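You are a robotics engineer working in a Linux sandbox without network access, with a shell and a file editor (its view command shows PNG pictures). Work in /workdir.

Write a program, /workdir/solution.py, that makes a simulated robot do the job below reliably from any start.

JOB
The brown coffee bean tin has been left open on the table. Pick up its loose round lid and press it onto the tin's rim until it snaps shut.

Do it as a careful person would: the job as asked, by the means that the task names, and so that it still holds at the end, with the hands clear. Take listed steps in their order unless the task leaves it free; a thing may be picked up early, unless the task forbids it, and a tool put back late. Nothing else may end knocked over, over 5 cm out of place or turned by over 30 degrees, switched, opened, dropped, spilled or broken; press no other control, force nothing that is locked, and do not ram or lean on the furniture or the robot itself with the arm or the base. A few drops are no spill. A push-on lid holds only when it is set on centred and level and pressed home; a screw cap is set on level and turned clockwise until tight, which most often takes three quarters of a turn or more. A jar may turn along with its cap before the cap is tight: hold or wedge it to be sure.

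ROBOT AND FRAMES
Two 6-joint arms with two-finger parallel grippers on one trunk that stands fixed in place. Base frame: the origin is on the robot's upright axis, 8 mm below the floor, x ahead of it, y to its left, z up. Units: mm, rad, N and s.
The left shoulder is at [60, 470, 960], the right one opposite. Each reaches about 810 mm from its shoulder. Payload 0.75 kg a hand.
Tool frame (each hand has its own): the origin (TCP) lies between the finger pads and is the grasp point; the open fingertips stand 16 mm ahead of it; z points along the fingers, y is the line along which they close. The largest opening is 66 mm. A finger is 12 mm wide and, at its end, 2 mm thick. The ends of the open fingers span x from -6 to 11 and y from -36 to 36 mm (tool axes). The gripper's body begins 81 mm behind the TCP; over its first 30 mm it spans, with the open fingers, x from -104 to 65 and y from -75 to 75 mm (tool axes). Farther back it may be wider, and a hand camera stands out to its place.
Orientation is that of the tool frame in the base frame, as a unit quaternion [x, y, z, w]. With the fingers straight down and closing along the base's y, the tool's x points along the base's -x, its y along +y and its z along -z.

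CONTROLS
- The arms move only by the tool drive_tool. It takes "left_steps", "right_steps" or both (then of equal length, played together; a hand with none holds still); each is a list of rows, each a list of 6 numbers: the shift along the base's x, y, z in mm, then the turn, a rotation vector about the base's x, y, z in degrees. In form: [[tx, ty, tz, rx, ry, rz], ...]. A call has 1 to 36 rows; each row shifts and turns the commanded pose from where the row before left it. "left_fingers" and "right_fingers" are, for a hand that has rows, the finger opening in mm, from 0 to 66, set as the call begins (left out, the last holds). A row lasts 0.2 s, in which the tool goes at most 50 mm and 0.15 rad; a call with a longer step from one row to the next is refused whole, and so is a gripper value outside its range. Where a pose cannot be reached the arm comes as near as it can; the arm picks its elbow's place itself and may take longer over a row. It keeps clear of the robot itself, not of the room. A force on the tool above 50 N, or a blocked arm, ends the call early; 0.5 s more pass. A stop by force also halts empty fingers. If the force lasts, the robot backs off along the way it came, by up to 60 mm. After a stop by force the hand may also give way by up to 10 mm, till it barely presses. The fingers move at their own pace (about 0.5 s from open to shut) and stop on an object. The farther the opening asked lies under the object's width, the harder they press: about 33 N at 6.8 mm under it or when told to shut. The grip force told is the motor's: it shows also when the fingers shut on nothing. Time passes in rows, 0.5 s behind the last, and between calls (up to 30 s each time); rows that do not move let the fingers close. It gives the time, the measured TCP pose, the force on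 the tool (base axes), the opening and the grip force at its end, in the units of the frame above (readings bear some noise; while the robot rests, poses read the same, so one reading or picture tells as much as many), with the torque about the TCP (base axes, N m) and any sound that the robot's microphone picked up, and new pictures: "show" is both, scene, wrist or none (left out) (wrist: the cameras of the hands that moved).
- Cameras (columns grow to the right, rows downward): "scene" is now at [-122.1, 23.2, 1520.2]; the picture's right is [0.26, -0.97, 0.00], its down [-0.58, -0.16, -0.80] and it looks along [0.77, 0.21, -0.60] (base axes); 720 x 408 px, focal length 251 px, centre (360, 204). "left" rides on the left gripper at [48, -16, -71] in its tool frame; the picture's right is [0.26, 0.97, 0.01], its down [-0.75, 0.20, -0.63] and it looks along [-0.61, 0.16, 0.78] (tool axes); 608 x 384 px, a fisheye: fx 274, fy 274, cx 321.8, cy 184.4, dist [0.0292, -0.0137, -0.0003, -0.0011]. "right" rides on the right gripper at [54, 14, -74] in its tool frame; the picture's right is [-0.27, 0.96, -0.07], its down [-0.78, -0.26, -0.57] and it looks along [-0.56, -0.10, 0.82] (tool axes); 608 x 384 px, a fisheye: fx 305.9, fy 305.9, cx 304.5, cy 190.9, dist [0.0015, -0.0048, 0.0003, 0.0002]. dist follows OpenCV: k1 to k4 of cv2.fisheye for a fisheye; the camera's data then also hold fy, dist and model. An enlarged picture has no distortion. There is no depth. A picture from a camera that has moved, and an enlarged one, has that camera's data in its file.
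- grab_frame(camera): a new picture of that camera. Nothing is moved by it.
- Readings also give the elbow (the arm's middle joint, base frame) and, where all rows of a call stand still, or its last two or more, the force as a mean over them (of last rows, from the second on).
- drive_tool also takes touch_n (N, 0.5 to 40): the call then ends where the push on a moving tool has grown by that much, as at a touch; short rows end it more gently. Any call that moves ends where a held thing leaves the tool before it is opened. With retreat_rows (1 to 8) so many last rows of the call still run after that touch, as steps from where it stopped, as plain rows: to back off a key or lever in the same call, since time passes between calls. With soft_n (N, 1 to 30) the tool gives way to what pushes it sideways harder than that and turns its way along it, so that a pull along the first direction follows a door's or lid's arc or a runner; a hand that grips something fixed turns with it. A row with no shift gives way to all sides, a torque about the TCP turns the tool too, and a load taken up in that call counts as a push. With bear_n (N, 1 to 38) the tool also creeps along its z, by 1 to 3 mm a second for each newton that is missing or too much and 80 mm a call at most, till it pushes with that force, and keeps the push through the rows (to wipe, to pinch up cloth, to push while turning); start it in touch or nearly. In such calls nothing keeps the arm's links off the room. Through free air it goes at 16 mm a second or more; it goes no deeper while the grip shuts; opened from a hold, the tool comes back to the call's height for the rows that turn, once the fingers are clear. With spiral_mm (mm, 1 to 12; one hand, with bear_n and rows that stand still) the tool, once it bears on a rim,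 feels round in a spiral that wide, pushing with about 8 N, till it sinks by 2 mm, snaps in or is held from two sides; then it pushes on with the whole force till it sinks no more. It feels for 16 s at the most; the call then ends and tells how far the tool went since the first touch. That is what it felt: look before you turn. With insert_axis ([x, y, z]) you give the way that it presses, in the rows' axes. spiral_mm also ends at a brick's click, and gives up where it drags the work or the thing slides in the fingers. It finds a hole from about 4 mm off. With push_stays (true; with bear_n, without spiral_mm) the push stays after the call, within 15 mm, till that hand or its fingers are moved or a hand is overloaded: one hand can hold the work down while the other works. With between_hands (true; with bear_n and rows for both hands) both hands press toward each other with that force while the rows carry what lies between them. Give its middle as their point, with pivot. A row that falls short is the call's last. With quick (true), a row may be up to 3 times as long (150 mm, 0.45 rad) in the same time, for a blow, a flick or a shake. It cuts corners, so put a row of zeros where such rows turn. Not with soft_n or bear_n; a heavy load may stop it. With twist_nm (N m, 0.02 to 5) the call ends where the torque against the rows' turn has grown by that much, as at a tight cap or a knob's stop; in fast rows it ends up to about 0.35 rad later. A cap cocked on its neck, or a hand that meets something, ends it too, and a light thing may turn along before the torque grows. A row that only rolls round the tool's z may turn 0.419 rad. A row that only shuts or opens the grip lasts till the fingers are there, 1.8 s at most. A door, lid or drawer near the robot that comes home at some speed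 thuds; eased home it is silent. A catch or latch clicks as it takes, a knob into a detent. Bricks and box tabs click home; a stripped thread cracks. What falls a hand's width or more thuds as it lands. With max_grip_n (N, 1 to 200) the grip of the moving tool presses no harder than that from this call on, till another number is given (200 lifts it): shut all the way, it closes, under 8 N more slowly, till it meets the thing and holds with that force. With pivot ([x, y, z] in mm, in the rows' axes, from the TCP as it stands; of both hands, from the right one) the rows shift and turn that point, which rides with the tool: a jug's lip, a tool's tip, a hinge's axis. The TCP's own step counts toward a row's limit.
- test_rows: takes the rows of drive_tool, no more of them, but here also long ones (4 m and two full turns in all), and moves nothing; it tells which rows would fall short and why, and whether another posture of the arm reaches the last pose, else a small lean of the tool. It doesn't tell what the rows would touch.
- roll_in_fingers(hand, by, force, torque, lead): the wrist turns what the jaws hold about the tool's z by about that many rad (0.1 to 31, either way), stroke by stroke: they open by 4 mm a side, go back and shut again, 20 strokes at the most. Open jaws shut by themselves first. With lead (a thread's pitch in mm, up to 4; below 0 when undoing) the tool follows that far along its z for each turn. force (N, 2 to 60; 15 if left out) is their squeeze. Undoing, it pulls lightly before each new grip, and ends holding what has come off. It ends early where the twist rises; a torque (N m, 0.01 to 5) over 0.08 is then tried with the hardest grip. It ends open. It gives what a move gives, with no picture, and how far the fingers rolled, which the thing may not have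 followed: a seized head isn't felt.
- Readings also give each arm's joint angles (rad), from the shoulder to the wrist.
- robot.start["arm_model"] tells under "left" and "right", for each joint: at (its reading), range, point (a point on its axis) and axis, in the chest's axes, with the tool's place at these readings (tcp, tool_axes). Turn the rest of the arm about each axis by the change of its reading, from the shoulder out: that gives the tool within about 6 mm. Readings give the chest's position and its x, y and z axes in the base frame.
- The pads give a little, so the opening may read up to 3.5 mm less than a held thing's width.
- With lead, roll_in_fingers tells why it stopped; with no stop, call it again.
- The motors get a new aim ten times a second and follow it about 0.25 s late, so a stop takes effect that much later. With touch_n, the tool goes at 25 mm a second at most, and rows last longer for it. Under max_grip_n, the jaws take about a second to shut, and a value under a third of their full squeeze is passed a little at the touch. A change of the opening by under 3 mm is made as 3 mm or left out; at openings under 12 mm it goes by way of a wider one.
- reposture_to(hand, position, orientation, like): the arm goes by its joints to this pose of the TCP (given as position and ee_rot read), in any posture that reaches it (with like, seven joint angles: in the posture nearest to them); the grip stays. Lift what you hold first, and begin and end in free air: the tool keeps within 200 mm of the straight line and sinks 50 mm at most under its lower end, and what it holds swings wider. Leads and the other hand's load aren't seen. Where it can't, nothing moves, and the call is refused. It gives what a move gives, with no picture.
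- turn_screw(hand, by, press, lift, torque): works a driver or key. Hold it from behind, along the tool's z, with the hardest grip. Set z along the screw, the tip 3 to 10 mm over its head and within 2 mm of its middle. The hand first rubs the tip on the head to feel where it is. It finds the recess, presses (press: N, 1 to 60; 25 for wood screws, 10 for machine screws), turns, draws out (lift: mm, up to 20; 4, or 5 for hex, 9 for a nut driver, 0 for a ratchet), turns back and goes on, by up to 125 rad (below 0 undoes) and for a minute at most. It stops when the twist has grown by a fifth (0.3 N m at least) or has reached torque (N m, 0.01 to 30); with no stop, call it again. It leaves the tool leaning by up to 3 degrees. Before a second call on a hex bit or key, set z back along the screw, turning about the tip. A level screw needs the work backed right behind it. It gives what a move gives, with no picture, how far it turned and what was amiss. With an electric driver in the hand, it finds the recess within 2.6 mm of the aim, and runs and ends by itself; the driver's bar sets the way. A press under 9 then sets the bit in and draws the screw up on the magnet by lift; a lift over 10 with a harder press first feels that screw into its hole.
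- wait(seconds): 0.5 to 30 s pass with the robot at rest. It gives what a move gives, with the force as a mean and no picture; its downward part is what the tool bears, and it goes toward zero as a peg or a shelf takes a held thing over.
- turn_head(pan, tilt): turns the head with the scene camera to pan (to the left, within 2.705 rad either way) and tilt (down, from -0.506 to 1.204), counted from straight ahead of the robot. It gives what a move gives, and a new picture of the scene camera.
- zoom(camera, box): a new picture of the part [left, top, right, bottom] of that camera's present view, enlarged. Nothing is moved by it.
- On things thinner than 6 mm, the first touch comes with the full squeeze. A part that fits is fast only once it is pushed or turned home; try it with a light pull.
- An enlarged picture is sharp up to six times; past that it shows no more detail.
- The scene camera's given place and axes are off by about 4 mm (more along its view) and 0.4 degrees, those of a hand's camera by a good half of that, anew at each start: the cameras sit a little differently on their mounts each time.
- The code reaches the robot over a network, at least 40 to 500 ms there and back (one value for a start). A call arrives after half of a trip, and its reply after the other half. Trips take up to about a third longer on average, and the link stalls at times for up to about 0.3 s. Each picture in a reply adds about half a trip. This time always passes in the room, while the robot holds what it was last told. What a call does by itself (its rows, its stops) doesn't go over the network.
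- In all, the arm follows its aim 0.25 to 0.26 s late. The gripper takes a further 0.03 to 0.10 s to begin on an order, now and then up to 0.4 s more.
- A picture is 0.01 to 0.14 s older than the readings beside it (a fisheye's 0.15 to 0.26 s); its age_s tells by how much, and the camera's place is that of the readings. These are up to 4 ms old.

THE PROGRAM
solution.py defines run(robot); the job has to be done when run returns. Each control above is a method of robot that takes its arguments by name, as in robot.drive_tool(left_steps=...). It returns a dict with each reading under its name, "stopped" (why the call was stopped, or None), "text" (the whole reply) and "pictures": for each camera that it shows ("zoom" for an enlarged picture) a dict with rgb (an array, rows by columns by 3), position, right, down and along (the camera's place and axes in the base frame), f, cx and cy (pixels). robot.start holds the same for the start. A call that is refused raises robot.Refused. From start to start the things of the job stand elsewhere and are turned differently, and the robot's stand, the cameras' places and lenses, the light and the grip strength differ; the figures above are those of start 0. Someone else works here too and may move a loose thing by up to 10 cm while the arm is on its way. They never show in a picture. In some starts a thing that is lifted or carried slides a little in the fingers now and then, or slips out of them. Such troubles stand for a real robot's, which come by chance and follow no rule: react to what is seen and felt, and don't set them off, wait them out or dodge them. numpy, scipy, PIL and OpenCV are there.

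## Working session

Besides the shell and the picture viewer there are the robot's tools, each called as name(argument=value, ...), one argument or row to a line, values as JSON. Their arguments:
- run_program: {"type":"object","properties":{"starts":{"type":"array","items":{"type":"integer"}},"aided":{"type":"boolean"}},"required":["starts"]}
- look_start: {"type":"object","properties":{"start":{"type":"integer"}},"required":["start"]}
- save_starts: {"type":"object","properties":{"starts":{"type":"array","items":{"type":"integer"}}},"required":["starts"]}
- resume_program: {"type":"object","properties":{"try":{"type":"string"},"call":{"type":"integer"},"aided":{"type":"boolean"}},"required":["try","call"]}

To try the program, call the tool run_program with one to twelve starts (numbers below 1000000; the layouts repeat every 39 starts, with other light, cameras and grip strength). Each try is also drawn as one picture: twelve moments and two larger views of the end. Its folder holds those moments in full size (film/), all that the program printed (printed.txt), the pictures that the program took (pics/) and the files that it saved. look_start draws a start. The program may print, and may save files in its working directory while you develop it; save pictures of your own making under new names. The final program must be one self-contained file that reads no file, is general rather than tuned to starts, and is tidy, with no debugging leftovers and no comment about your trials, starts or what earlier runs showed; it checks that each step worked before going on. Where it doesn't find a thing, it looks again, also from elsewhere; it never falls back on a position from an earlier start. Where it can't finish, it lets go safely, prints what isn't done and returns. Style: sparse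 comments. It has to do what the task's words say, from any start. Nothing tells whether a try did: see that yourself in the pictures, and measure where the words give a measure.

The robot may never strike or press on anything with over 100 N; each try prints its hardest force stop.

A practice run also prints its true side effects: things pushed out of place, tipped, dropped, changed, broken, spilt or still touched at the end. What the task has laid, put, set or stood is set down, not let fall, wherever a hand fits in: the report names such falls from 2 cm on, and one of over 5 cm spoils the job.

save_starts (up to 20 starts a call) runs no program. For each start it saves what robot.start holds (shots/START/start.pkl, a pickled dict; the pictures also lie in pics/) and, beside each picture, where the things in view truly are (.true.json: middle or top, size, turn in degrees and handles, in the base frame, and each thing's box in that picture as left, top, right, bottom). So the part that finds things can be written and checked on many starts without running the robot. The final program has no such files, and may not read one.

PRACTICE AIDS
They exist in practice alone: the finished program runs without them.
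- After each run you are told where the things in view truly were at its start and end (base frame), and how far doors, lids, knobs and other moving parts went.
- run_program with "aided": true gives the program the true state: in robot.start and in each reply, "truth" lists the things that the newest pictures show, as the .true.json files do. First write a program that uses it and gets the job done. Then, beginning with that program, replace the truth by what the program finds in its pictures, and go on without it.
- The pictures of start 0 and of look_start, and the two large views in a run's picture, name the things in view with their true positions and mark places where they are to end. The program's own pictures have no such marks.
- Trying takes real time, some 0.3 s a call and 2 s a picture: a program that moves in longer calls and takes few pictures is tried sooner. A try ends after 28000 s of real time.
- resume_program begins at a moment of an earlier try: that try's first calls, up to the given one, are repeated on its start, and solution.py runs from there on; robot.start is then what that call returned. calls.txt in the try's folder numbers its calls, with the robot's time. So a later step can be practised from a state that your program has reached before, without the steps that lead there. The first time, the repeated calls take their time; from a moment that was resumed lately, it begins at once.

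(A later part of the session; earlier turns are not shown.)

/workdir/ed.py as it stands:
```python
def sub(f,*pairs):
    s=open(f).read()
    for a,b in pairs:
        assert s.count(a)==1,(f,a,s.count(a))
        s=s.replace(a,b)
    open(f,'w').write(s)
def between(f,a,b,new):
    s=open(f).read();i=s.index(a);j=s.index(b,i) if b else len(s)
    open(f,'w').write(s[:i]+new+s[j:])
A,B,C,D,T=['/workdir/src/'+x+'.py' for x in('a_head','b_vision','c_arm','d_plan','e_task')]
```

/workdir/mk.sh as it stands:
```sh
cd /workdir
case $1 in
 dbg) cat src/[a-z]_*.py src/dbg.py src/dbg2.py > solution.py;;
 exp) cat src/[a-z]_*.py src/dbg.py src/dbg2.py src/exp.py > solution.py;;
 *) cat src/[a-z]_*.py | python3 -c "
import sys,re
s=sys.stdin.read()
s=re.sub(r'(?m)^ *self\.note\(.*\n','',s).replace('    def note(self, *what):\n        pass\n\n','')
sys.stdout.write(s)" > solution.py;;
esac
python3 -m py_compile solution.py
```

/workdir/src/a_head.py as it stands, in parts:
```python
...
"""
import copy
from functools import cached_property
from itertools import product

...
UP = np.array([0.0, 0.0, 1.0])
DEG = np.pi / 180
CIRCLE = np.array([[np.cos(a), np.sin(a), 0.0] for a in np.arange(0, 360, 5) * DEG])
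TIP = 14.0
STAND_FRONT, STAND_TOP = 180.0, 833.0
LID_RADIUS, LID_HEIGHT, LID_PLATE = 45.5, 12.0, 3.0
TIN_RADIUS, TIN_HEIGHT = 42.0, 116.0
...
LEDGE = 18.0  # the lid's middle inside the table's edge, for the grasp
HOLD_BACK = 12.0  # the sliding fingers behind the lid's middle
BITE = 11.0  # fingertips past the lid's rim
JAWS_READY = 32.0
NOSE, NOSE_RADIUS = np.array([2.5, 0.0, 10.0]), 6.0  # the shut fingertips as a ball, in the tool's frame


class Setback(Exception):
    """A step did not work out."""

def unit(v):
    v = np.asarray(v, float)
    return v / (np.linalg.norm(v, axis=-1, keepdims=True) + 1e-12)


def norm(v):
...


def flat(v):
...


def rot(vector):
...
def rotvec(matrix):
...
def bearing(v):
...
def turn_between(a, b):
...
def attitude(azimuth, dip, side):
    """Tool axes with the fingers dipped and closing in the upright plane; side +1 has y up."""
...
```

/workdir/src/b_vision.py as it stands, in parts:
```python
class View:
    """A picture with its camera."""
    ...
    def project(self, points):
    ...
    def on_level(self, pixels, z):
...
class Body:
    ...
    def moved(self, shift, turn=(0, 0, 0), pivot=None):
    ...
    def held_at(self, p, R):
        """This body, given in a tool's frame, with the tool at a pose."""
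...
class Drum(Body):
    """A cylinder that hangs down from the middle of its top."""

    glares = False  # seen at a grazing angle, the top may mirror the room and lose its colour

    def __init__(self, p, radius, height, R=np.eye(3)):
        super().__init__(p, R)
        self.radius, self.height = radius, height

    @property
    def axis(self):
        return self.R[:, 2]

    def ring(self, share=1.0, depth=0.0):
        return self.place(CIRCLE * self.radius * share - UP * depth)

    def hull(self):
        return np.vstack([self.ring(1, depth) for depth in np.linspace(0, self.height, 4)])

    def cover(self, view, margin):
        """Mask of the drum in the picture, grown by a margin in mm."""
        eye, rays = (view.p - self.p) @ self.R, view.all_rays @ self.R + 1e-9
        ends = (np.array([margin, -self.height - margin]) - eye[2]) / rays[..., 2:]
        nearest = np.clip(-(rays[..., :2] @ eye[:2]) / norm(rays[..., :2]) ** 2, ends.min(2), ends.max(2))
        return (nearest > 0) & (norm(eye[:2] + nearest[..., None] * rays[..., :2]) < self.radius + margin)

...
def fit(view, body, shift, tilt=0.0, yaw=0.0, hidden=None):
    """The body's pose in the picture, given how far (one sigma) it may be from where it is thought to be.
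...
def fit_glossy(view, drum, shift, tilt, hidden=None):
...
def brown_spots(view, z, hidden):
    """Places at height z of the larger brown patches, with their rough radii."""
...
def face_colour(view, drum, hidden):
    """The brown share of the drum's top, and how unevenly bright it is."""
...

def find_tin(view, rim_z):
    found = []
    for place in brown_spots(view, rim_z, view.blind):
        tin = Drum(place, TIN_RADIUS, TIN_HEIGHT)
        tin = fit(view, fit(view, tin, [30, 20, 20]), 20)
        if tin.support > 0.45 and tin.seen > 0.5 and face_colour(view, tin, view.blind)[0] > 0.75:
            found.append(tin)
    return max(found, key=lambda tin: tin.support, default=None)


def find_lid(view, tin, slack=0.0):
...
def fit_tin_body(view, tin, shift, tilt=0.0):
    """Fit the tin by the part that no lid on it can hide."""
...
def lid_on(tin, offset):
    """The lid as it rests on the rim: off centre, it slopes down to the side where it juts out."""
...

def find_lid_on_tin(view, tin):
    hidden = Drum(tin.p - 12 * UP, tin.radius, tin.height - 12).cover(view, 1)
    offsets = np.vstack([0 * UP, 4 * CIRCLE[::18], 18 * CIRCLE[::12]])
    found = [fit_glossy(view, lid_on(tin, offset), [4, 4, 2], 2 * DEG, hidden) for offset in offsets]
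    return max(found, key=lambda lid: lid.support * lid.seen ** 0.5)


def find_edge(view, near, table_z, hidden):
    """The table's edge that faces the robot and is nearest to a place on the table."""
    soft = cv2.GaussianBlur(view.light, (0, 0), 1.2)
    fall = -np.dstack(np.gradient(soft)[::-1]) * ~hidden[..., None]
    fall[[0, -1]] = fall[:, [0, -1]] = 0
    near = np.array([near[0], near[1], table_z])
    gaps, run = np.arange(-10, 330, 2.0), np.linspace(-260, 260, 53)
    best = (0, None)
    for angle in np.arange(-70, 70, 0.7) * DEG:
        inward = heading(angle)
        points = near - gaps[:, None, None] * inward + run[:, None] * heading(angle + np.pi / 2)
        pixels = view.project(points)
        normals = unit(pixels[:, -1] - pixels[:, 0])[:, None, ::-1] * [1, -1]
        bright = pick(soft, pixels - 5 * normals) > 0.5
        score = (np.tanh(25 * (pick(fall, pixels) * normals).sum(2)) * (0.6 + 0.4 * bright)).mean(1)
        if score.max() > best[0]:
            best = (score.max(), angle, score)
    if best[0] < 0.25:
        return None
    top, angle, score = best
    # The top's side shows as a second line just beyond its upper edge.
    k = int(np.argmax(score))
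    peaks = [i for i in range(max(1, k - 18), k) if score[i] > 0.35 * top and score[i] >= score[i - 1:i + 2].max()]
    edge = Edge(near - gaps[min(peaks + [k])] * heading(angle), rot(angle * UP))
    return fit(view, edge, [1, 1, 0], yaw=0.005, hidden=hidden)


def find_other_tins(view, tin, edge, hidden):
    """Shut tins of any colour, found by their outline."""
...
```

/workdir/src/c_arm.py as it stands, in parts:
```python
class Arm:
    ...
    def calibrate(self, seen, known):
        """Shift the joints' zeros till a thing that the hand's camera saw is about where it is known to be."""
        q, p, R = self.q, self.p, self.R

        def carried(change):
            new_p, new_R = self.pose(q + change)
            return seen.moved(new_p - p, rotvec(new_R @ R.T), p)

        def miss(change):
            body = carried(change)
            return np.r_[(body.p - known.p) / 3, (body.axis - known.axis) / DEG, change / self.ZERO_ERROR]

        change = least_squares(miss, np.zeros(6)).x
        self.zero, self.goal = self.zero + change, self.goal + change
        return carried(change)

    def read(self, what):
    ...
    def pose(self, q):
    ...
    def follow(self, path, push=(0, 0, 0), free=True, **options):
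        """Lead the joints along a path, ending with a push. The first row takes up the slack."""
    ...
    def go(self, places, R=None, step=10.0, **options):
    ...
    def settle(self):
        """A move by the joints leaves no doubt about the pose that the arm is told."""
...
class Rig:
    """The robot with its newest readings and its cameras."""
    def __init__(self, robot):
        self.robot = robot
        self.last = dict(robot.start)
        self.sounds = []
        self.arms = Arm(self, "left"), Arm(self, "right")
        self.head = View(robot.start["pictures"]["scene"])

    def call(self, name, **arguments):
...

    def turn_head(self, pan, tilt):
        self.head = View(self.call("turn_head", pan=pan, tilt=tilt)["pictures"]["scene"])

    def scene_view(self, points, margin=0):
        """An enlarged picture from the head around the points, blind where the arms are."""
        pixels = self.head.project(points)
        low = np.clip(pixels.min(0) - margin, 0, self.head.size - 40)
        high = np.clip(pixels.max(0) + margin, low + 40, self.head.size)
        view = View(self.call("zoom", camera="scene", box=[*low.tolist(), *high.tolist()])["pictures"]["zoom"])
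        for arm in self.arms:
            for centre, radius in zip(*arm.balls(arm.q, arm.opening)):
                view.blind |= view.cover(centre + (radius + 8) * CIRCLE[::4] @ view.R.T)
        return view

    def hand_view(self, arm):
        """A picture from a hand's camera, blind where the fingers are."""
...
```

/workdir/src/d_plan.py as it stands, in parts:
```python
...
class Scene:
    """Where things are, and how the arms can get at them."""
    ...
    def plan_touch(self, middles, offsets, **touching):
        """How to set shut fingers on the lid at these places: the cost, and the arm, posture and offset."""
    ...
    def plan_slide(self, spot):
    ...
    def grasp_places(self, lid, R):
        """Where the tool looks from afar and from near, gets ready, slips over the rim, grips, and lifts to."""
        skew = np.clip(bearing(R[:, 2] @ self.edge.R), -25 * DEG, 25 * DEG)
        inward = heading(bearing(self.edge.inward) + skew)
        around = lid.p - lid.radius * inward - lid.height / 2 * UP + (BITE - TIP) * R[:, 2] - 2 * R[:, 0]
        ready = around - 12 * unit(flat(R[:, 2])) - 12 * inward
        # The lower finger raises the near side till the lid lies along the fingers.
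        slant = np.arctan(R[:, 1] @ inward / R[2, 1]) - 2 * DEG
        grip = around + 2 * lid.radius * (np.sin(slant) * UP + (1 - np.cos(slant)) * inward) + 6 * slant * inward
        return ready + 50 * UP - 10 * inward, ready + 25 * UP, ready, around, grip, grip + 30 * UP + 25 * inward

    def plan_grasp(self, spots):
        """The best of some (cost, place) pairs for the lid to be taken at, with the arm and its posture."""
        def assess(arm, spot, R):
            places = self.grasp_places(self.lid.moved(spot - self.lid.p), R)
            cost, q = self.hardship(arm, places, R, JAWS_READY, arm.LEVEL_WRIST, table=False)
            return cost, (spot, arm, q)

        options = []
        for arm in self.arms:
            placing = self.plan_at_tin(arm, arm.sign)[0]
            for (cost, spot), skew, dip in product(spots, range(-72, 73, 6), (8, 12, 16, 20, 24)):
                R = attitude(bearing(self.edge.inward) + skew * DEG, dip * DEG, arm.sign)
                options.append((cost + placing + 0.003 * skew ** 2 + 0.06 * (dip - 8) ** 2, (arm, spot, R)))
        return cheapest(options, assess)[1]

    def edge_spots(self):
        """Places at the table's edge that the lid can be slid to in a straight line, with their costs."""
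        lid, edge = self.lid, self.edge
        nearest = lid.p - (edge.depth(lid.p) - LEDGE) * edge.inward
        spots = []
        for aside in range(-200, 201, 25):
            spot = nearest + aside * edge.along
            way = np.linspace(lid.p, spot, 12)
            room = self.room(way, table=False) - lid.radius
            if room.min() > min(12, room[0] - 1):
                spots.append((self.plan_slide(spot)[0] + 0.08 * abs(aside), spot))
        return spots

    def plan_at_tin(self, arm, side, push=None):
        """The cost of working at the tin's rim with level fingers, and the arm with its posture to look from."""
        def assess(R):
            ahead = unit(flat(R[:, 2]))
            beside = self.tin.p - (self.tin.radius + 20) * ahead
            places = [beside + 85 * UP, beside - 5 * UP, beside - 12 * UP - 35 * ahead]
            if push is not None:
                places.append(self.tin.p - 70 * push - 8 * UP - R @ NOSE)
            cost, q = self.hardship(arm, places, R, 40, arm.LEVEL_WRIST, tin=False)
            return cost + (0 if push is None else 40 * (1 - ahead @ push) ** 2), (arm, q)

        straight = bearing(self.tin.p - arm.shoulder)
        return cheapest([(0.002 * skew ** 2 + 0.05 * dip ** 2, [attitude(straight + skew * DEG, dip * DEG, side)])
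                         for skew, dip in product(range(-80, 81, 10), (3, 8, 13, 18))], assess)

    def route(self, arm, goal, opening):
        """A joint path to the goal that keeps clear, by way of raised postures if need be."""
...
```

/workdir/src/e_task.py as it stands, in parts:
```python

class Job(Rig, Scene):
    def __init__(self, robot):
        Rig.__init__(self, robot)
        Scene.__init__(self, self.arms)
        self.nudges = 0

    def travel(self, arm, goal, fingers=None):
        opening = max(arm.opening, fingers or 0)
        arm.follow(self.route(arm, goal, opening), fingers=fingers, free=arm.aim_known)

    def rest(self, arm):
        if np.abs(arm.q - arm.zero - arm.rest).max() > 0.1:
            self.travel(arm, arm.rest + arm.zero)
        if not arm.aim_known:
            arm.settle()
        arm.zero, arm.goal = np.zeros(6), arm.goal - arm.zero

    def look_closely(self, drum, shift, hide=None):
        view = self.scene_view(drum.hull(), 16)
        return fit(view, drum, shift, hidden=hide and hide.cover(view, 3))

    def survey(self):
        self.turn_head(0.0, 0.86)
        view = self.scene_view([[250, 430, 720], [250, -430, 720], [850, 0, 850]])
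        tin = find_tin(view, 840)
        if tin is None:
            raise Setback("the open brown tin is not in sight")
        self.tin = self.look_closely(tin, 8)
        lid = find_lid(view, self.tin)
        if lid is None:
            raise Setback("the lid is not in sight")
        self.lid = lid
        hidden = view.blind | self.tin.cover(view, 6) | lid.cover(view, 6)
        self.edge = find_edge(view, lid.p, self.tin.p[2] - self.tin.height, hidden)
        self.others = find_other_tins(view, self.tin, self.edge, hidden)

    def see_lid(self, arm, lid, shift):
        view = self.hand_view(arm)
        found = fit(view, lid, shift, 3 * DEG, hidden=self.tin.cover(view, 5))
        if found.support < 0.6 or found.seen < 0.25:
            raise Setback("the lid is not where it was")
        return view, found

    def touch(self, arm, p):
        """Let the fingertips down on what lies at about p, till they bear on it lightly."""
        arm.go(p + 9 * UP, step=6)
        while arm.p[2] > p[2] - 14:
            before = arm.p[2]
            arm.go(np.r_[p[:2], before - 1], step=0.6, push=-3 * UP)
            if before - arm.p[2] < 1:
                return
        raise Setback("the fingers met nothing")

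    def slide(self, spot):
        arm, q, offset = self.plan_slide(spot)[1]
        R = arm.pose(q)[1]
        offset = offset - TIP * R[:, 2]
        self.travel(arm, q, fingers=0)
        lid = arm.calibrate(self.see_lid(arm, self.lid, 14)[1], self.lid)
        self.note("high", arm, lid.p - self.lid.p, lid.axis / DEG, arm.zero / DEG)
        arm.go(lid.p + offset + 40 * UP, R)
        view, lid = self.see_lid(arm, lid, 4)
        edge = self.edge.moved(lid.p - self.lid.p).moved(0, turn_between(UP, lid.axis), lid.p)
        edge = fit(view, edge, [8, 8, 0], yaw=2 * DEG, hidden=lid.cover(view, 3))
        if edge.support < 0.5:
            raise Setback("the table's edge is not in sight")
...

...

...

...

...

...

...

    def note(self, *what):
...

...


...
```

View /workdir/pics/v.png

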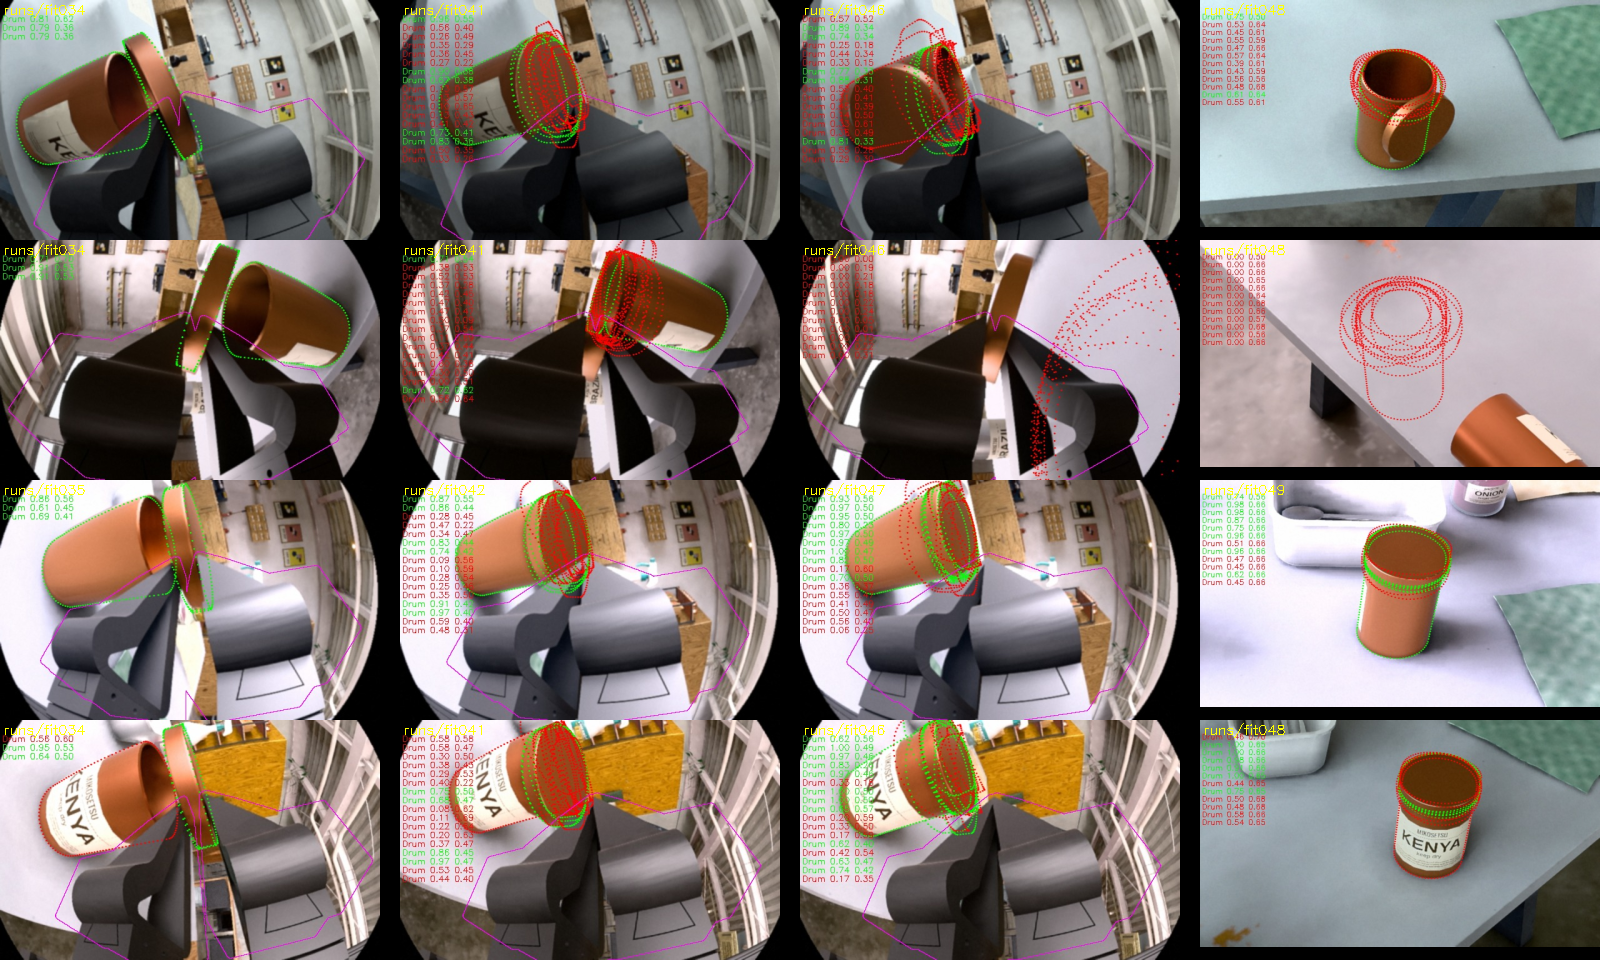

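```bash
cd /workdir && grep -h gripped runs/021_*/log.txt; cat > src/exp.py <<'E'
def run(robot):
    self=Job(robot)
    for arm in self.arms: self.rest(arm)
    self.survey()
    self.slide(self.plan_grasp(self.edge_spots())[0])
    _, arm, q = self.plan_grasp([(0, self.lid.p)])
    R = arm.pose(q)[1]
    self.note('dip',None,np.arcsin(-R[2,2])/DEG,bearing(R[:,2]@self.edge.R)/DEG)
    self.travel(arm, q, fingers=JAWS_READY)
    lid = arm.calibrate(self.see_lid(arm, self.lid, 14)[1], self.lid)
    for low,opn,bite in ((10,0,0),(0,7,0),(10,7,0),(0,0,-4),(10,0,-4),(10,0,4),(10,7,4),(0,0,0)):
        arm.go(self.grasp_places(lid, R)[1], R)
        lid = self.see_lid(arm, lid, 6)[1]
        ready, around, grip, lifted = [p+bite*R[:,2] for p in self.grasp_places(lid, R)[2:]]
        arm.go(ready, R, step=6)
        arm.go(around, step=5)
        arm.go(grip-low*UP, step=5)
        arm.grip(opn, 3)
        self.hand_view(arm)
        self.note('grip',arm,low,opn,bite)
        arm.go(grip+30*UP, step=6)
        self.call('wait',seconds=4)
        v=self.hand_view(arm)
        side = np.sign(R[2, 1])
        level = attitude(bearing(R[:, 2]), 0, side)
        load = Drum(flat(lid.p - around) @ level + [0, side * 6, 0], lid.radius, lid.height, level.T)
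        load = load.moved(0, [side * np.clip(11 - arm.opening, 0, 3) * 4 * DEG, 0, 0], np.array([0, 0, TIP - BITE / 2]))
        f=fit_glossy(v,load.held_at(arm.p,arm.R),3,3*DEG);l=f.moved(-arm.p, rotvec(arm.R.T), arm.p)
        self.note('   up',arm,arm.read('grip_force')+0,l.p,l.axis/DEG,f.support)
        arm.go(grip, step=6)
        arm.go(around, step=4,fingers=32)
        arm.go(ready-5*unit(flat(R[:,2])), step=5)
E
sh mk.sh exp
```

```text
#29 gripped r p[444.8 47.1 761.8] err[1.4 0.2 4.7] F[  9  14 -13] w9.9 |  || lid[482, 71, 749]/20 tin[528, -124, 786]/0
#29 gripped r p[401.1 -135.2 740.2] err[-1.3 0.5 -0.2] F[ 3  3 -7] w10.9 |  || lid[432, -99, 733]/9 tin[620, -168, 778]/0
#29 gripped l p[510.5 180.5 748.7] err[1.4 -1.0 4.0] F[  5  -2 -10] w9.9 |  || lid[534, 147, 737]/12 tin[455, 48, 780]/0
#30 gripped r p[470.6 21.3 760.0] err[0.8 0.1 1.3] F[ 8 16 -8] w11.5 |  || lid[512, 43, 743]/17 tin[692, -197, 781]/0
```

run_program(
  starts=[15,0],
  aided=true,
)

```text
start 15: the program crashed; ended at 209 s after 116 calls; force stops 0; side effects: kenya tin/cap on the floor; picture: runs/022_start15/film.png
truly, at the start (base frame, mm): kenya bean tin middle [455.0, 48.0, 780.0], turned 138.0 degrees; lid middle [557.0, 87.0, 728.0], turned -167.0 degrees; table wiping cloth middle [252.0, -316.0, 722.0], its own corners [[239.0, -157.0, 723.0], [96.0, -322.0, 723.0], [262.0, -467.0, 723.0], [405.0, -302.0, 723.0]], 100% lying open
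truly, at the end (base frame, mm): kenya bean tin middle [455.0, 48.0, 780.0], turned 138.0 degrees; brazil bean tin middle [760.0, 155.0, 780.0], turned -92.0 degrees; lid middle [760.0, 155.0, 835.0], turned -92.0 degrees; lid middle [557.0, -489.0, 806.0], turned -105.0 degrees; table wiping cloth middle [252.0, -316.0, 722.0], its own corners [[239.0, -157.0, 723.0], [96.0, -322.0, 723.0], [262.0, -467.0, 723.0], [405.0, -302.0, 723.0]], 100% lying open; onion jar middle [557.0, -489.0, 766.0], turned -105.0 degrees; spray bottle trigger middle [700.0, -593.0, 947.0], turned to -0.0 degrees (shut 0.0, open 20.0)
truly, parts that move: spray bottle trigger turns from 0 (shut) to 20 (open) degrees: -0 at the start, -0 to -0 on the way, -0 at the end
Traceback (most recent call last):
  File "solution.py", line 1171, in run
    lid = self.see_lid(arm, lid, 6)[1]
          ~~~~~~~~~~~~^^^^^^^^^^^^^
  File "solution.py", line 905, in see_lid
    raise Setback("the lid is not where it was")
<run_path>.Setback: the lid is not where it was

start 0: the program crashed; ended at 176 s after 92 calls; force stops 1, the hardest at 50 N; side effects: the hand isn't clear of kenya tin/cap; picture: runs/022_start0/film.png
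truly, at the start (base frame, mm): kenya bean tin middle [528.0, -124.0, 786.0], turned -10.0 degrees; lid middle [517.0, 74.0, 734.0], turned -26.0 degrees; lid middle [656.0, 231.0, 841.0], turned -133.0 degrees; brazil bean tin middle [656.0, 231.0, 786.0], turned -133.0 degrees
truly, at the end (base frame, mm): kenya bean tin middle [528.0, -124.0, 786.0], turned -10.0 degrees; lid middle [501.0, 81.0, 734.0], turned -26.0 degrees; brazil bean tin middle [656.0, 231.0, 786.0], turned -133.0 degrees; lid middle [656.0, 231.0, 841.0], turned -133.0 degrees
Traceback (most recent call last):
  File "solution.py", line 1174, in run
    arm.go(around, step=5)
    ~~~~~~^^^^^^^^^^^^^^^^
  File "solution.py", line 658, in go
    self.follow(path[1:], **options)
    ~~~~~~~~~~~^^^^^^^^^^^^^^^^^^^^^
  File "solution.py", line 1143, in follow
    _follow(self,path,push,free,**k)
    ~~~~~~~^^^^^^^^^^^^^^^^^^^^^^^^^
  File "solution.py", line 636, in follow
    self.drive(rows[first:first + 36], **options)
    ~~~~~~~~~~^^^^^^^^^^^^^^^^^^^^^^^^^^^^^^^^^^^
  File "solution.py", line 615, in drive
    raise Setback(f"the {self.name} arm stopped short ({reply['stopped'] or 'out of reach'})")
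<run_path>.Setback: the right arm stopped short (stopped in row 8 (right hand): the force on the tool passed its limit at 50 N (the readings are from after the stop); the commanded pose is now the measured one)
```

```bash
cd /workdir && for s in 15 0; do echo == $s; tail -n +5 runs/022_start$s/log.txt | sed 's/tin\[.*//; s/F\[[^]]*\]//'; done
```

```text
== 15
#21 dip 12.00 -0.00 || lid[535, 150, 728]/0 
#30 grip l p[516.1 180.7 745.6] err[4.8 -1.8 10.4]  w9.6 | 10 0 0 || lid[538, 148, 735]/10 
#33    up l p[511.2 181.1 775.5] err[-0.1 -1.4 0.3]  w8.3 | 33.40 [4.4 1.2 44.5] [0.2 -56.7 8.5] 1.00 || lid[531, 150, 759]/20 
#43 grip l p[508.4 183.6 748.6] err[1.1 -2.0 3.5]  w9.9 | 0 7 0 || lid[533, 150, 737]/12 
#46    up l p[507.4 184.4 775.7] err[0.1 -1.1 0.6]  w8.6 | 11.80 [2.1 5.4 46.9] [1.2 -55.4 14.4] 0.94 || lid[529, 155, 753]/27 
#56 grip l p[507.3 189.4 743.1] err[4.0 -1.8 7.9]  w10.2 | 10 7 0 || lid[530, 156, 734]/8 
#59    up l p[502.7 189.9 775.6] err[-0.5 -1.3 0.4]  w8.3 | 9.50 [3.4 3.9 44.8] [0.9 -56.0 12.3] 1.00 || lid[522, 161, 755]/25 
#69 grip l p[496.5 200.2 747.8] err[0.2 -0.5 1.8]  w10.9 | 0 0 -4 || lid[525, 161, 736]/11 
#72    up l p[496.7 201.7 776.2] err[0.4 1.0 0.3]  w10.9 | 32.90 [2.6 -6.1 52.8] [0.0 -57.3 0.3] 0.92 || lid[525, 163, 763]/12 
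#82 grip l p[501.4 198.0 742.8] err[2.6 -1.7 7.6]  w10.6 | 10 0 -4 || lid[527, 162, 733]/8 
#85    up l p[498.5 200.1 774.3] err[-0.4 0.3 -1.0]  w9.0 | 32.50 [3.5 6.6 49.8] [2.4 -55.1 15.5] 0.86 || lid[520, 169, 750]/29 
#95 grip l p[494.8 205.0 751.2] err[4.7 -2.9 15.0]  w4.8 | 10 0 4 || lid[503, 187, 740]/17 
#98    up l p[489.5 207.5 775.9] err[-0.5 -0.4 -0.4]  w4.5 | 32.80 [4.1 9.0 42.1] [-2.5 -56.5 8.9] 0.91 || lid[498, 190, 763]/20 
#104 ['heard: thud']
#108 grip l p[473.6 225.0 742.9] err[1.4 0.0 0.7]  w7.0 | 10 7 4 || lid[493, 195, 736]/11 
#111    up l p[472.8 226.4 782.1] err[0.6 1.4 -0.1]  w7.0 | 0.00 [2.3 -1.7 45.3] [-1.2 -55.5 14.1] 0.05 || lid[493, 195, 736]/11 
== 0
#21 dip 20.00 30.00 || lid[476, 70, 734]/0 
#30 grip r p[443.7 50.4 759.3] err[3.2 2.4 11.7]  w9.9 | 10 0 0 || lid[481, 73, 748]/18 
#33    up r p[442.0 48.4 787.4] err[1.5 0.4 -0.2]  w8.2 | 33.40 [-2.2 -4.6 50.7] [0.3 56.2 11.2] 0.91 || lid[474, 68, 768]/32 
#43 grip r p[431.5 45.0 757.5] err[-1.0 1.8 -0.1]  w6.5 | 0 7 0 || lid[483, 76, 734]/0 
#46    up r p[431.1 45.0 788.2] err[-1.4 1.8 0.6]  w6.5 | 0.00 [-2.4 -5.6 47.4] [1.9 55.8 12.8] 0.18 || lid[483, 76, 734]/0 
#56 grip r p[445.6 59.0 756.4] err[-2.1 5.0 8.7]  w10.9 | 10 7 0 || lid[485, 80, 746]/16 
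#59    up r p[448.8 54.3 791.8] err[1.1 0.4 4.2]  w10.2 | 14.60 [-5.6 4.6 46.0] [-0.8 57.3 0.8] 0.81 || lid[487, 75, 778]/20 
#69 grip r p[437.4 43.4 758.9] err[-0.2 -0.7 -0.3]  w10.9 | 0 0 -4 || lid[486, 75, 745]/15 
#72    up r p[437.9 43.4 789.4] err[0.4 -0.7 0.2]  w10.5 | 33.30 [-0.8 2.6 57.7] [0.4 57.1 4.8] 0.81 || lid[485, 74, 768]/26 
#82 grip r p[445.2 55.5 756.4] err[0.1 5.4 7.3]  w11.6 | 10 0 -4 || lid[489, 80, 745]/15 
#85    up r p[444.9 52.7 793.0] err[-0.2 2.6 3.9]  w10.9 | 32.90 [-4.5 6.0 50.8] [0.1 57.3 0.0] 0.78 || lid[488, 77, 779]/19 
#92 ['stops so far: 1, the hardest at 50 N', 'stopped in row 8 (right hand): the force on the tool passed its limit at 50 N (the readings are from after the stop); the commanded pose is now the measured one']
```

```bash
cd /workdir && head -6 runs/021_start13/log.txt | cut -c1-20,100-; cat > e3.py <<'E'
from ed import *
sub(A,("BITE = 11.0  # fingertips past the lid's rim","BITE = 6.0  # fingertips past the lid's rim; deeper, the rim sinks in behind the pads"),
("JAWS_READY = 32.0\n","JAWS_READY = 32.0\nFLAT_HOLD = LID_HEIGHT - 2.2  # the least opening with the rim on the pads\n"),
("def unit(v):",'''def expect(fact, otherwise):
    if not fact:
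        raise Setback(otherwise)


def unit(v):'''))
between(B,"def find_lid_on_tin(","def find_edge(view",'''def find_lid_on_tin(view, tin, offsets):
    hidden = Drum(tin.p - 12 * UP, tin.radius, tin.height - 12).cover(view, 1)
    beyond = (view.brown > 0.3) & ~view.blind & ~tin.cover(view, 2) & Drum(tin.p + 20 * UP, 80, 40).cover(view, 0)

    def merit(lid):
        cover = lid.cover(view, 1)
        return lid.support - 4 * (beyond & ~cover).sum() / (cover.sum() + 1)

    return max((fit_glossy(view, lid_on(tin, offset), [4, 4, 2], 2 * DEG, hidden) for offset in offsets), key=merit)


def jut(lid, tin):
    """Which way the lid is off its seat, by its place and its slope; short where it is seated."""
    return flat(0.5 * (lid.p - tin.p) + lid.radius * (lid.axis - tin.axis))


''')
sub(C,("""        self.zero, self.goal = self.zero + change, self.goal + change
        return carried(change)
""","""        self.set_zero(self.zero + change)
        return carried(change)

    def set_zero(self, zero):
        self.zero, self.goal = zero, self.goal + zero - self.zero
"""),
("""        self.head = View(robot.start["pictures"]["scene"])
""","""        self.head = self.pan = None
"""),
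("""    def turn_head(self, pan, tilt):
        self.head = View(self.call("turn_head", pan=pan, tilt=tilt)["pictures"]["scene"])
""","""    @property
    def snapped(self):
        return any("snap" in sound for sound in self.sounds)

    def wide_view(self, pan):
        if pan != self.pan:
            self.head, self.pan = View(self.call("turn_head", pan=pan, tilt=0.86)["pictures"]["scene"]), pan
        return self.scene_view(WORKSPACE @ rot(1.3 * pan * UP).T)
"""),
("""                view.blind |= view.cover(centre + (radius + 8) * CIRCLE[::4] @ view.R.T)
""","""                view.blind |= view.cover(centre + (radius + 8) * CIRCLE[::4] @ view.R.T)
            if arm.load:
                view.blind |= arm.load.held_at(arm.p, arm.R).cover(view, 15)
"""))
sub(A,("LID_RADIUS, LID_HEIGHT, LID_PLATE","WORKSPACE = np.array([[250, 430, 720], [250, -430, 720], [850, 0, 850]])\nLID_RADIUS, LID_HEIGHT, LID_PLATE"))
sub(B,("def find_tin(view, rim_z):","def find_tin(view):"),("brown_spots(view, rim_z, view.blind)","brown_spots(view, STAND_TOP, view.blind)"))
sub(D,("+ (BITE - TIP) * R[:, 2] - 2 * R[:, 0]","+ (BITE - TIP - 8 * R[2, 2]) * R[:, 2] - 2 * R[:, 0]"),
("around - 12 * unit(flat(R[:, 2])) - 12 * inward","around - 10 * unit(flat(R[:, 2])) - 10 * inward"),
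("""    def plan_grasp(self, spots):
        \"\"\"The best of some (cost, place) pairs for the lid to be taken at, with the arm and its posture.\"\"\"""",
"""    def plan_grasp(self, spots):
        \"\"\"The best of some (cost, place) pairs for the lid to be taken at, with the arm and its posture, or None.\"\"\""""))
between(D,"    def edge_spots(","    def plan_at_tin(",'''    def slide_spots(self, depth):
        """Places so far inside the table's edge that the lid can be slid to in a straight line, with their costs."""
        lid, edge = self.lid, self.edge
        nearest = lid.p - (edge.depth(lid.p) - depth) * edge.inward
        spots = []
        for aside in range(-200, 201, 25):
            spot = nearest + aside * edge.along
            room = self.room(np.linspace(lid.p, spot, 20), table=False) - lid.radius
            if room.min() > min(12, room[0] - 1):
                spots.append((self.plan_slide(spot)[0] + 0.08 * abs(aside), spot))
        return [(cost, spot) for cost, spot in spots if cost < np.inf]

    def next_spot(self):
        """Where to slide the lid: to the edge, or else sideways past what is in the way."""
        plan = self.plan_grasp(self.slide_spots(LEDGE))
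        if plan:
            return plan[0]
        spots = [spot for _, spot in self.slide_spots(max(self.edge.depth(self.lid.p), 60))]
        expect(spots, "the lid is out of reach")
        return max(spots, key=lambda spot: min(abs((spot - self.tin.p) @ self.edge.along), 130) - 0.1 * norm(spot))

''')
open(T,'w').write('''

class Job(Rig, Scene):
    def __init__(self, robot):
        Rig.__init__(self, robot)
        Scene.__init__(self, self.arms)
        self.deeper = 0.0
        self.regrips = self.nudges = 0
        self.way_back = None

    def travel(self, arm, goal, fingers=None):
        opening = max(arm.opening, fingers or 0)
        arm.follow(self.route(arm, goal, opening), fingers=fingers, free=arm.aim_known)

    def rest(self, arm):
        if np.abs(arm.q - arm.zero - arm.rest).max() > 0.1:
            self.travel(arm, arm.rest + arm.zero)
        if not arm.aim_known:
            arm.settle()
        arm.set_zero(np.zeros(6))
        if arm.opening < 3:
            arm.load = None

    def look_closely(self, drum, shift, hide=None):
        view = self.scene_view(drum.hull(), 16)
        return fit(view, drum, shift, hidden=hide and hide.cover(view, 3))

    def confirm(self, drum, hide=None):
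        now = self.look_closely(drum, [15, 15, 0], hide)
        self.note("confirm", None, now.p - drum.p, now.support, now.seen)
        expect(now.seen < 0.3 or now.support < 0.6 or norm(now.p - drum.p) < 7, "things have been moved")

    def survey(self):
        """Find the tin and, unless a hand has it, the lid."""
        holding = any(arm.load for arm in self.arms)
        tin_found = False
        for pan in (0.0, 0.35, -0.35):
            wide = self.wide_view(pan)
            close = self.spot_tin(wide)
            if close is None:
                continue
            tin_found = True
            self.lid = None if holding else find_lid(wide, self.tin) or self.spot_lid_on_tin(close)
            self.spot_surroundings(wide)
            self.note("survey", None, pan, self.tin.p, self.tin.support, self.lid and self.lid.p, self.lid and self.edge and self.edge.depth(self.lid.p), *[o.p for o in self.others])
            if self.edge and (holding or self.lid):
                return
        expect(tin_found, "the brown tin is not in sight")
        expect(self.edge, "the table's edge is not in sight")
        self.lid = self.lid or self.look_behind_tin()

    def spot_tin(self, wide):
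        """Note where the tin is and give the close picture of it, or None."""
        tin = find_tin(wide)
        if tin is None and self.tin is None:
            return None
        view = self.scene_view((tin or self.tin).hull(), 16)
        if self.tin is None:
            found = fit(view, tin, 8)
        else:
            place = view.on_level(view.project((tin or self.tin).p - 60 * UP), self.tin.p[2] - 60) + 60 * UP
            found = fit_tin_body(view, self.tin.moved(place - self.tin.p), [10, 10, 0])
        if found.support < (0.3 if tin else 0.55):
            return None
        self.tin = found
        return view

    def spot_lid_on_tin(self, view):
        lid = find_lid_on_tin(view, self.tin, np.vstack([0 * UP, 4 * CIRCLE[::12], 20 * CIRCLE[::9]]))
        brown, uneven = face_colour(view, lid, view.blind)
        self.note("on tin", None, lid.p - self.tin.p, lid.axis / DEG, lid.support, brown, uneven)
        return lid if lid.support > 0.5 and brown > 0.8 and uneven < 0.33 else None

    def spot_surroundings(self, view):
        hidden = np.any([view.blind] + [drum.cover(view, 6) for drum in (self.tin, self.lid) if drum], axis=0)
        self.edge = self.edge or find_edge(view, (self.lid or self.tin).p, self.tin.p[2] - self.tin.height, hidden)
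        if self.edge:
            self.others = find_other_tins(view, self.tin, self.edge, hidden)

    def look_behind_tin(self):
        away = unit(flat(self.tin.p - self.head.p))
        for beyond, aside in ((70, 0), (30, 90), (30, -90)):
            above = self.tin.p + beyond * away + aside * np.cross(UP, away) + 40 * UP
            plan = self.plan_touch([above], [0 * UP])[1]
            if plan is None:
                continue
            arm, q, _ = plan
            self.travel(arm, q, fingers=0)
            view = self.hand_view(arm)
            self.rest(arm)
            tin = fit(view, self.tin, 14, 3 * DEG)
            lid = find_lid(view, tin, 2 * DEG)
            self.note("behind", arm, tin.p - self.tin.p, tin.support, lid and lid.p)
            if lid:
                return Drum(self.tin.p + flat(lid.p - tin.p) + (lid.height - tin.height) * UP, lid.radius, lid.height)
        raise Setback("the lid is not in sight")

    def see_lid(self, arm, lid, shift):
        view = self.hand_view(arm)
        found = fit(view, lid, shift, 3 * DEG, hidden=self.tin.cover(view, 5))
        there = found.support > 0.6 and found.seen > 0.25 and norm(found.p - lid.p) < 10 + 2 * shift
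        expect(there, "the lid is not where it was")
        return view, found

    def touch(self, arm, p):
        """Let the fingertips down on what lies at about p, till they bear on it lightly."""
        arm.go(p + 9 * UP, step=6)
        while arm.p[2] > p[2] - 14:
            before = arm.p[2]
            arm.go(np.r_[p[:2], before - 1], step=0.6, push=-3 * UP)
            if before - arm.p[2] < 1:
                return
        raise Setback("the fingers met nothing")

    def slide(self, spot):
        """Draw the lid to the spot with the shut fingers set on top of it."""
        arm, q, offset = self.plan_slide(spot)[1]
        R = arm.pose(q)[1]
        offset = offset - TIP * R[:, 2]
        self.travel(arm, q, fingers=0)
        lid = arm.calibrate(self.see_lid(arm, self.lid, 14)[1], self.lid)
        arm.go(lid.p + offset + 40 * UP, R)
        view, lid = self.see_lid(arm, lid, 4)
        guess = self.edge.moved(lid.p - self.lid.p).moved(0, turn_between(UP, lid.axis), lid.p)
        edge = fit(view, guess, [8, 8, 0], yaw=2 * DEG, hidden=lid.cover(view, 3) | self.tin.cover(view, 5))
        self.note("slide", arm, edge.depth(lid.p), self.edge.depth(self.lid.p), edge.support, spot - self.lid.p, arm.zero / DEG)
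        if edge.support < 0.5 or guess.depth(lid.p) > 110:
            edge = guess
        move = flat(spot - self.lid.p) - (edge.depth(lid.p) - self.edge.depth(self.lid.p)) * self.edge.inward
        if norm(move) > 130:
            move *= 1 - 45 / norm(move)
        self.touch(arm, lid.p + offset)
        self.note("touch", arm, arm.p - offset - lid.p)
        end = arm.p + move
        arm.go(arm.p, push=-5 * UP)
        arm.go(end, step=4, push=2 * unit(move) - 5 * UP)
        arm.go(arm.p + 8 * UP, step=3, free=False)
        arm.shift(32 * UP)
        depth = edge.depth(self.see_lid(arm, lid.moved(move), 6)[1].p)
        self.note("after", arm, depth)
        self.rest(arm)
        lid = self.look_closely(self.lid.moved(move), [8, 8, 1], self.tin)
        if lid.support > 0.6 and abs(self.edge.depth(lid.p) - depth) < 10:
            self.edge = self.edge.moved((self.edge.depth(lid.p) - depth) * self.edge.inward)

    def pick(self, arm, q):
        """Take the lid by its faces where it juts out over the table's edge."""
        R = arm.pose(q)[1]
        self.travel(arm, q, fingers=JAWS_READY)
        self.confirm(self.lid, self.tin)
        lid = arm.calibrate(self.see_lid(arm, self.lid, 14)[1], self.lid)
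        arm.go(self.grasp_places(lid, R)[1], R)
        lid = arm.calibrate(self.see_lid(arm, lid, 3)[1], self.lid)
        self.note("near", arm, np.arcsin(-R[2, 2]) / DEG, bearing(R[:, 2] @ self.edge.R) / DEG, lid.p - self.lid.p, arm.zero / DEG)
        ready, around, grip, lifted = np.add(self.grasp_places(lid, R)[2:], self.deeper * R[:, 2])
        arm.go(ready, R, step=6)
        arm.go(around, step=5)
        self.note("around", arm)
        arm.go(grip, step=5)
        arm.grip(0, 3)
        arm.go(lifted, step=6)
        self.note("lifted", arm)
        if arm.opening < 3:
            self.deeper = min(self.deeper + 2.5, 5)
            raise Setback("the fingers missed the lid")
        side = np.sign(R[2, 1])
        level = attitude(bearing(R[:, 2]), 0, side)
        arm.load = Drum(flat(lid.p - around) @ level + [0, side * lid.height / 2, 0], lid.radius, lid.height, level.T)
        inward = (LEDGE + 10 - self.edge.depth(self.lid.p)) * self.edge.inward
        self.way_back = arm.zero, arm.goal, grip + inward, around + inward, ready

    def put_back(self, arm):
        zero, lifted, grip, around, ready = self.way_back
        arm.set_zero(zero)
        self.travel(arm, lifted)
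        arm.go(grip, step=6, free=False)
        arm.load = None
        arm.go(around, step=4, fingers=JAWS_READY + 6)
        arm.go(ready - 10 * unit(flat(arm.R[:, 2])), step=5)

    def check_hold(self, arm):
        expect(arm.opening > 3, "the lid slipped out of the fingers")
        if arm.opening < FLAT_HOLD and self.regrips < 3:
            self.note("droop", arm)
            self.regrips += 1
            self.deeper -= 2.5
            self.put_back(arm)
            raise Setback("the lid hung askew in the fingers")

    def lay_place(self, R, load, tin):
        """Where the tool holds the lid just over the rim, with the lower finger outside the tin."""
        lid = load.held_at(np.zeros(3), R)
        corners = np.array([[-4, 0, 16], [9, 0, 16]]) @ R.T
        inward = unit(flat(lid.p - corners.mean(0)))
        p = tin.p - flat(corners.mean(0)) - (tin.radius + 5 + np.ptp(corners @ inward) / 2) * inward
        skirt = p + lid.ring(1, lid.height) - tin.p
        return p + (3 - skirt[norm(flat(skirt)) > tin.radius - 4, 2].min()) * UP

    def lay(self, arm):
        """Set the lid on the rim a little short of the middle, so that the lower finger comes free, and seat it."""
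        plan = self.plan_at_tin(arm, np.sign(arm.load.axis[1]))[1]
        expect(plan, "the tin is out of reach")
        R = arm.pose(plan[1])[1]
        self.check_hold(arm)
        self.travel(arm, plan[1])
        self.confirm(self.tin)
        tin = self.tin
        for shift, height in ((14, 18), (3, 0)):
            self.check_hold(arm)
            view = self.hand_view(arm)
            lid = arm.load.held_at(arm.p, arm.R)
            seen = fit(view, tin, shift, 3 * DEG, hidden=lid.cover(view, 5))
            found = fit_glossy(view, lid, 3, 3 * DEG, seen.cover(view, 2))
            load = (found if found.support > 0.5 else lid).moved(-arm.p, rotvec(arm.R.T), arm.p)
            self.note("tin", arm, seen.p - tin.p, seen.axis / DEG, seen.support, load.p, load.axis / DEG, found.support)
            expect(seen.support > 0.45 and norm(seen.p - tin.p) < 10 + 2 * shift, "the tin is not where it was")
            tin = arm.calibrate(seen, self.tin)
            arm.go(self.lay_place(R, load, tin) + height * UP, R, step=6)
        self.note("over", arm)
        offset = flat(load.held_at(arm.p, arm.R).p - tin.p)
        arm.grip(LID_HEIGHT + 4)
        arm.go(np.r_[arm.p[:2], tin.p[2] + 2], step=3, fingers=50)
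        self.note("open", arm, offset)
        arm.shift(-30 * unit(flat(R[:, 2])), step=5)
        arm.grip(0, 2)
        arm.shift(33 * UP)
        expect(arm.opening < 3, "the lid stayed in the fingers")
        arm.load, self.nudges = None, 0
        self.nudge(arm, tin, unit(offset))

    def nudge(self, arm, tin, out):
        """Push the side of the lid that juts out toward the tin, till the lid drops over the rim."""
        view = self.hand_view(arm)
        tin = fit_tin_body(view, tin, 3, DEG)
        lid = find_lid_on_tin(view, tin, np.outer([0, 5, 14, 24], out))
        self.note("askew", arm, tin.p - self.tin.p, tin.support, lid.p - tin.p, lid.axis / DEG, lid.support, jut(lid, tin))
        expect(tin.support > 0.35, "the tin is not where it was")
        self.nudges += 1
        if lid.support > 0.6:
            if norm(jut(lid, tin)) < 3.5 or unit(jut(lid, tin)) @ out < 0.3:
                return
            out = unit(jut(lid, tin))
        # The fingertips follow the skirt, which rises as the lid nears its seat.
        way = [tin.p + (lid.radius + NOSE_RADIUS + gap) * out - low * UP - arm.R @ NOSE
               for gap, low in ((34, 17), (15, 8.5), (-2.5, 4.5))]
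        arm.go([np.r_[way[0][:2], arm.p[2]], way[0]], step=8)
        arm.go(way[1:], step=2.5)
        self.note("pushed", arm)
        arm.go([way[-1] + 15 * out, way[-1] + 35 * out + 40 * UP], step=7)

    def straighten(self):
        out = unit(jut(self.lid, self.tin))
        cost, plan = min((self.plan_at_tin(arm, arm.sign, -out) for arm in self.arms), key=lambda found: found[0])
        self.nudges += plan is None
        expect(plan, "the lid's low side is out of reach")
        arm, q = plan
        self.travel(arm, q, fingers=0)
        tin = fit_tin_body(self.hand_view(arm), self.tin, 14, 3 * DEG)
        self.note("straighten", arm, cost, tin.p - self.tin.p, tin.support)
        expect(tin.support > 0.35 and norm(tin.p - self.tin.p) < 38, "the tin is not where it was")
        tin = arm.calibrate(tin, self.tin)
        R = arm.pose(q)[1]
        arm.go(tin.p - (tin.radius + 50) * unit(flat(R[:, 2])) + 35 * UP, R)
        self.nudge(arm, tin, out)

    def press(self):
        """Press on the lid's middle, harder and harder till it snaps."""
        plan = self.plan_touch([self.lid.p], [0 * UP], tin=False)[1]
        expect(plan, "the lid's middle is out of reach")
        arm, q, _ = plan
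        R = arm.pose(q)[1]
        self.travel(arm, q, fingers=0)
        lid = self.lid
        for shift in (14, 4):
            view = self.hand_view(arm)
            seen = fit(view, lid, shift, 3 * DEG)
            self.note("top", arm, seen.p - lid.p, seen.axis / DEG, seen.support, *face_colour(view, seen, view.blind))
            expect(seen.support > 0.5 and norm(seen.p - lid.p) < 10 + 2 * shift, "the lid is not where it was")
            lid = arm.calibrate(seen, self.lid)
            p = lid.p + flat(self.tin.p - self.lid.p) / 2 - TIP * R[:, 2] - 2 * R[:, 0]
            if shift > 4:
                arm.go(p + 35 * UP, R)
        self.touch(arm, p)
        self.nudges = 0
        for force in (6, 9, 12, 15, 18, 22, 26, 30, 34, 38, 42):
            snapped = self.snapped
            arm.go(np.r_[p[:2], arm.p[2]], push=-force * UP)
            if snapped or self.snapped and force > 22:
                break
        self.note("pressed", arm, force, arm.p - p)
        for share in (0.6, 0.2):
            arm.go(np.r_[p[:2], arm.p[2]], push=-share * force * UP)
        arm.go(arm.p + 15 * UP, step=3, free=False)

    def advance(self):
        """Look with the hands clear, then take the step that is due. Tells whether the tin is shut."""
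        for arm in self.arms:
            self.rest(arm)
        self.survey()
        holder = next((arm for arm in self.arms if arm.load), None)
        if holder:
            self.lay(holder)
        elif self.lid.p[2] < self.tin.p[2] - 50:
            self.sounds = []
            plan = self.edge.depth(self.lid.p) < LEDGE + 11 and self.plan_grasp([(0, self.lid.p)])
            if plan:
                self.pick(*plan[1:])
                self.lay(plan[1])
            else:
                self.slide(self.next_spot())
        elif self.snapped:
            return True
        elif norm(jut(self.lid, self.tin)) > 4 and self.nudges < 3:
            self.straighten()
        else:
            self.press()
        return False

    def note(self, *what):
        pass

    def run(self):
        trouble = "the lid has not snapped"
        for _ in range(20):
            try:
                if self.advance():
                    print("The lid has snapped shut on the tin.")
                    return
            except Setback as setback:
                trouble = setback
                self.note("SETBACK", None, setback)
        for arm in self.arms:
            with suppress(Setback):
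                if arm.load and arm.opening > 3:
                    self.put_back(arm)
                self.rest(arm)
        print(f"Not done: the tin is not shut; {trouble}.")


def run(robot):
    Job(robot).run()
''')
sub(A,("import copy\n","import copy\nfrom contextlib import suppress\n"))
E
python3 e3.py && sh mk.sh dbg
```

```text
#9 high r p[486.9 -43] [0.4 0.2 0.0 -0.8 -0.6 -0.5] || lid[477, -61, 726]/0 tin[620, -168, 778]/0
#11 slide r p[485.9 [-0.0 -2.0 57.3] || lid[477, -61, 726]/0 tin[620, -168, 778]/0
#14 touch r p[484.2 8, -60, 726]/0 tin[620, -168, 778]/0
#19 after r p[434.3 ]/0 tin[620, -168, 778]/0
#25 near r p[381.9 -7.3] [0.8 0.4 -1.4 -4.3 2.4 2.6] || lid[430, -102, 726]/0 tin[620, -168, 778]/0
#29 gripped r p[401. tin[620, -168, 778]/0
```

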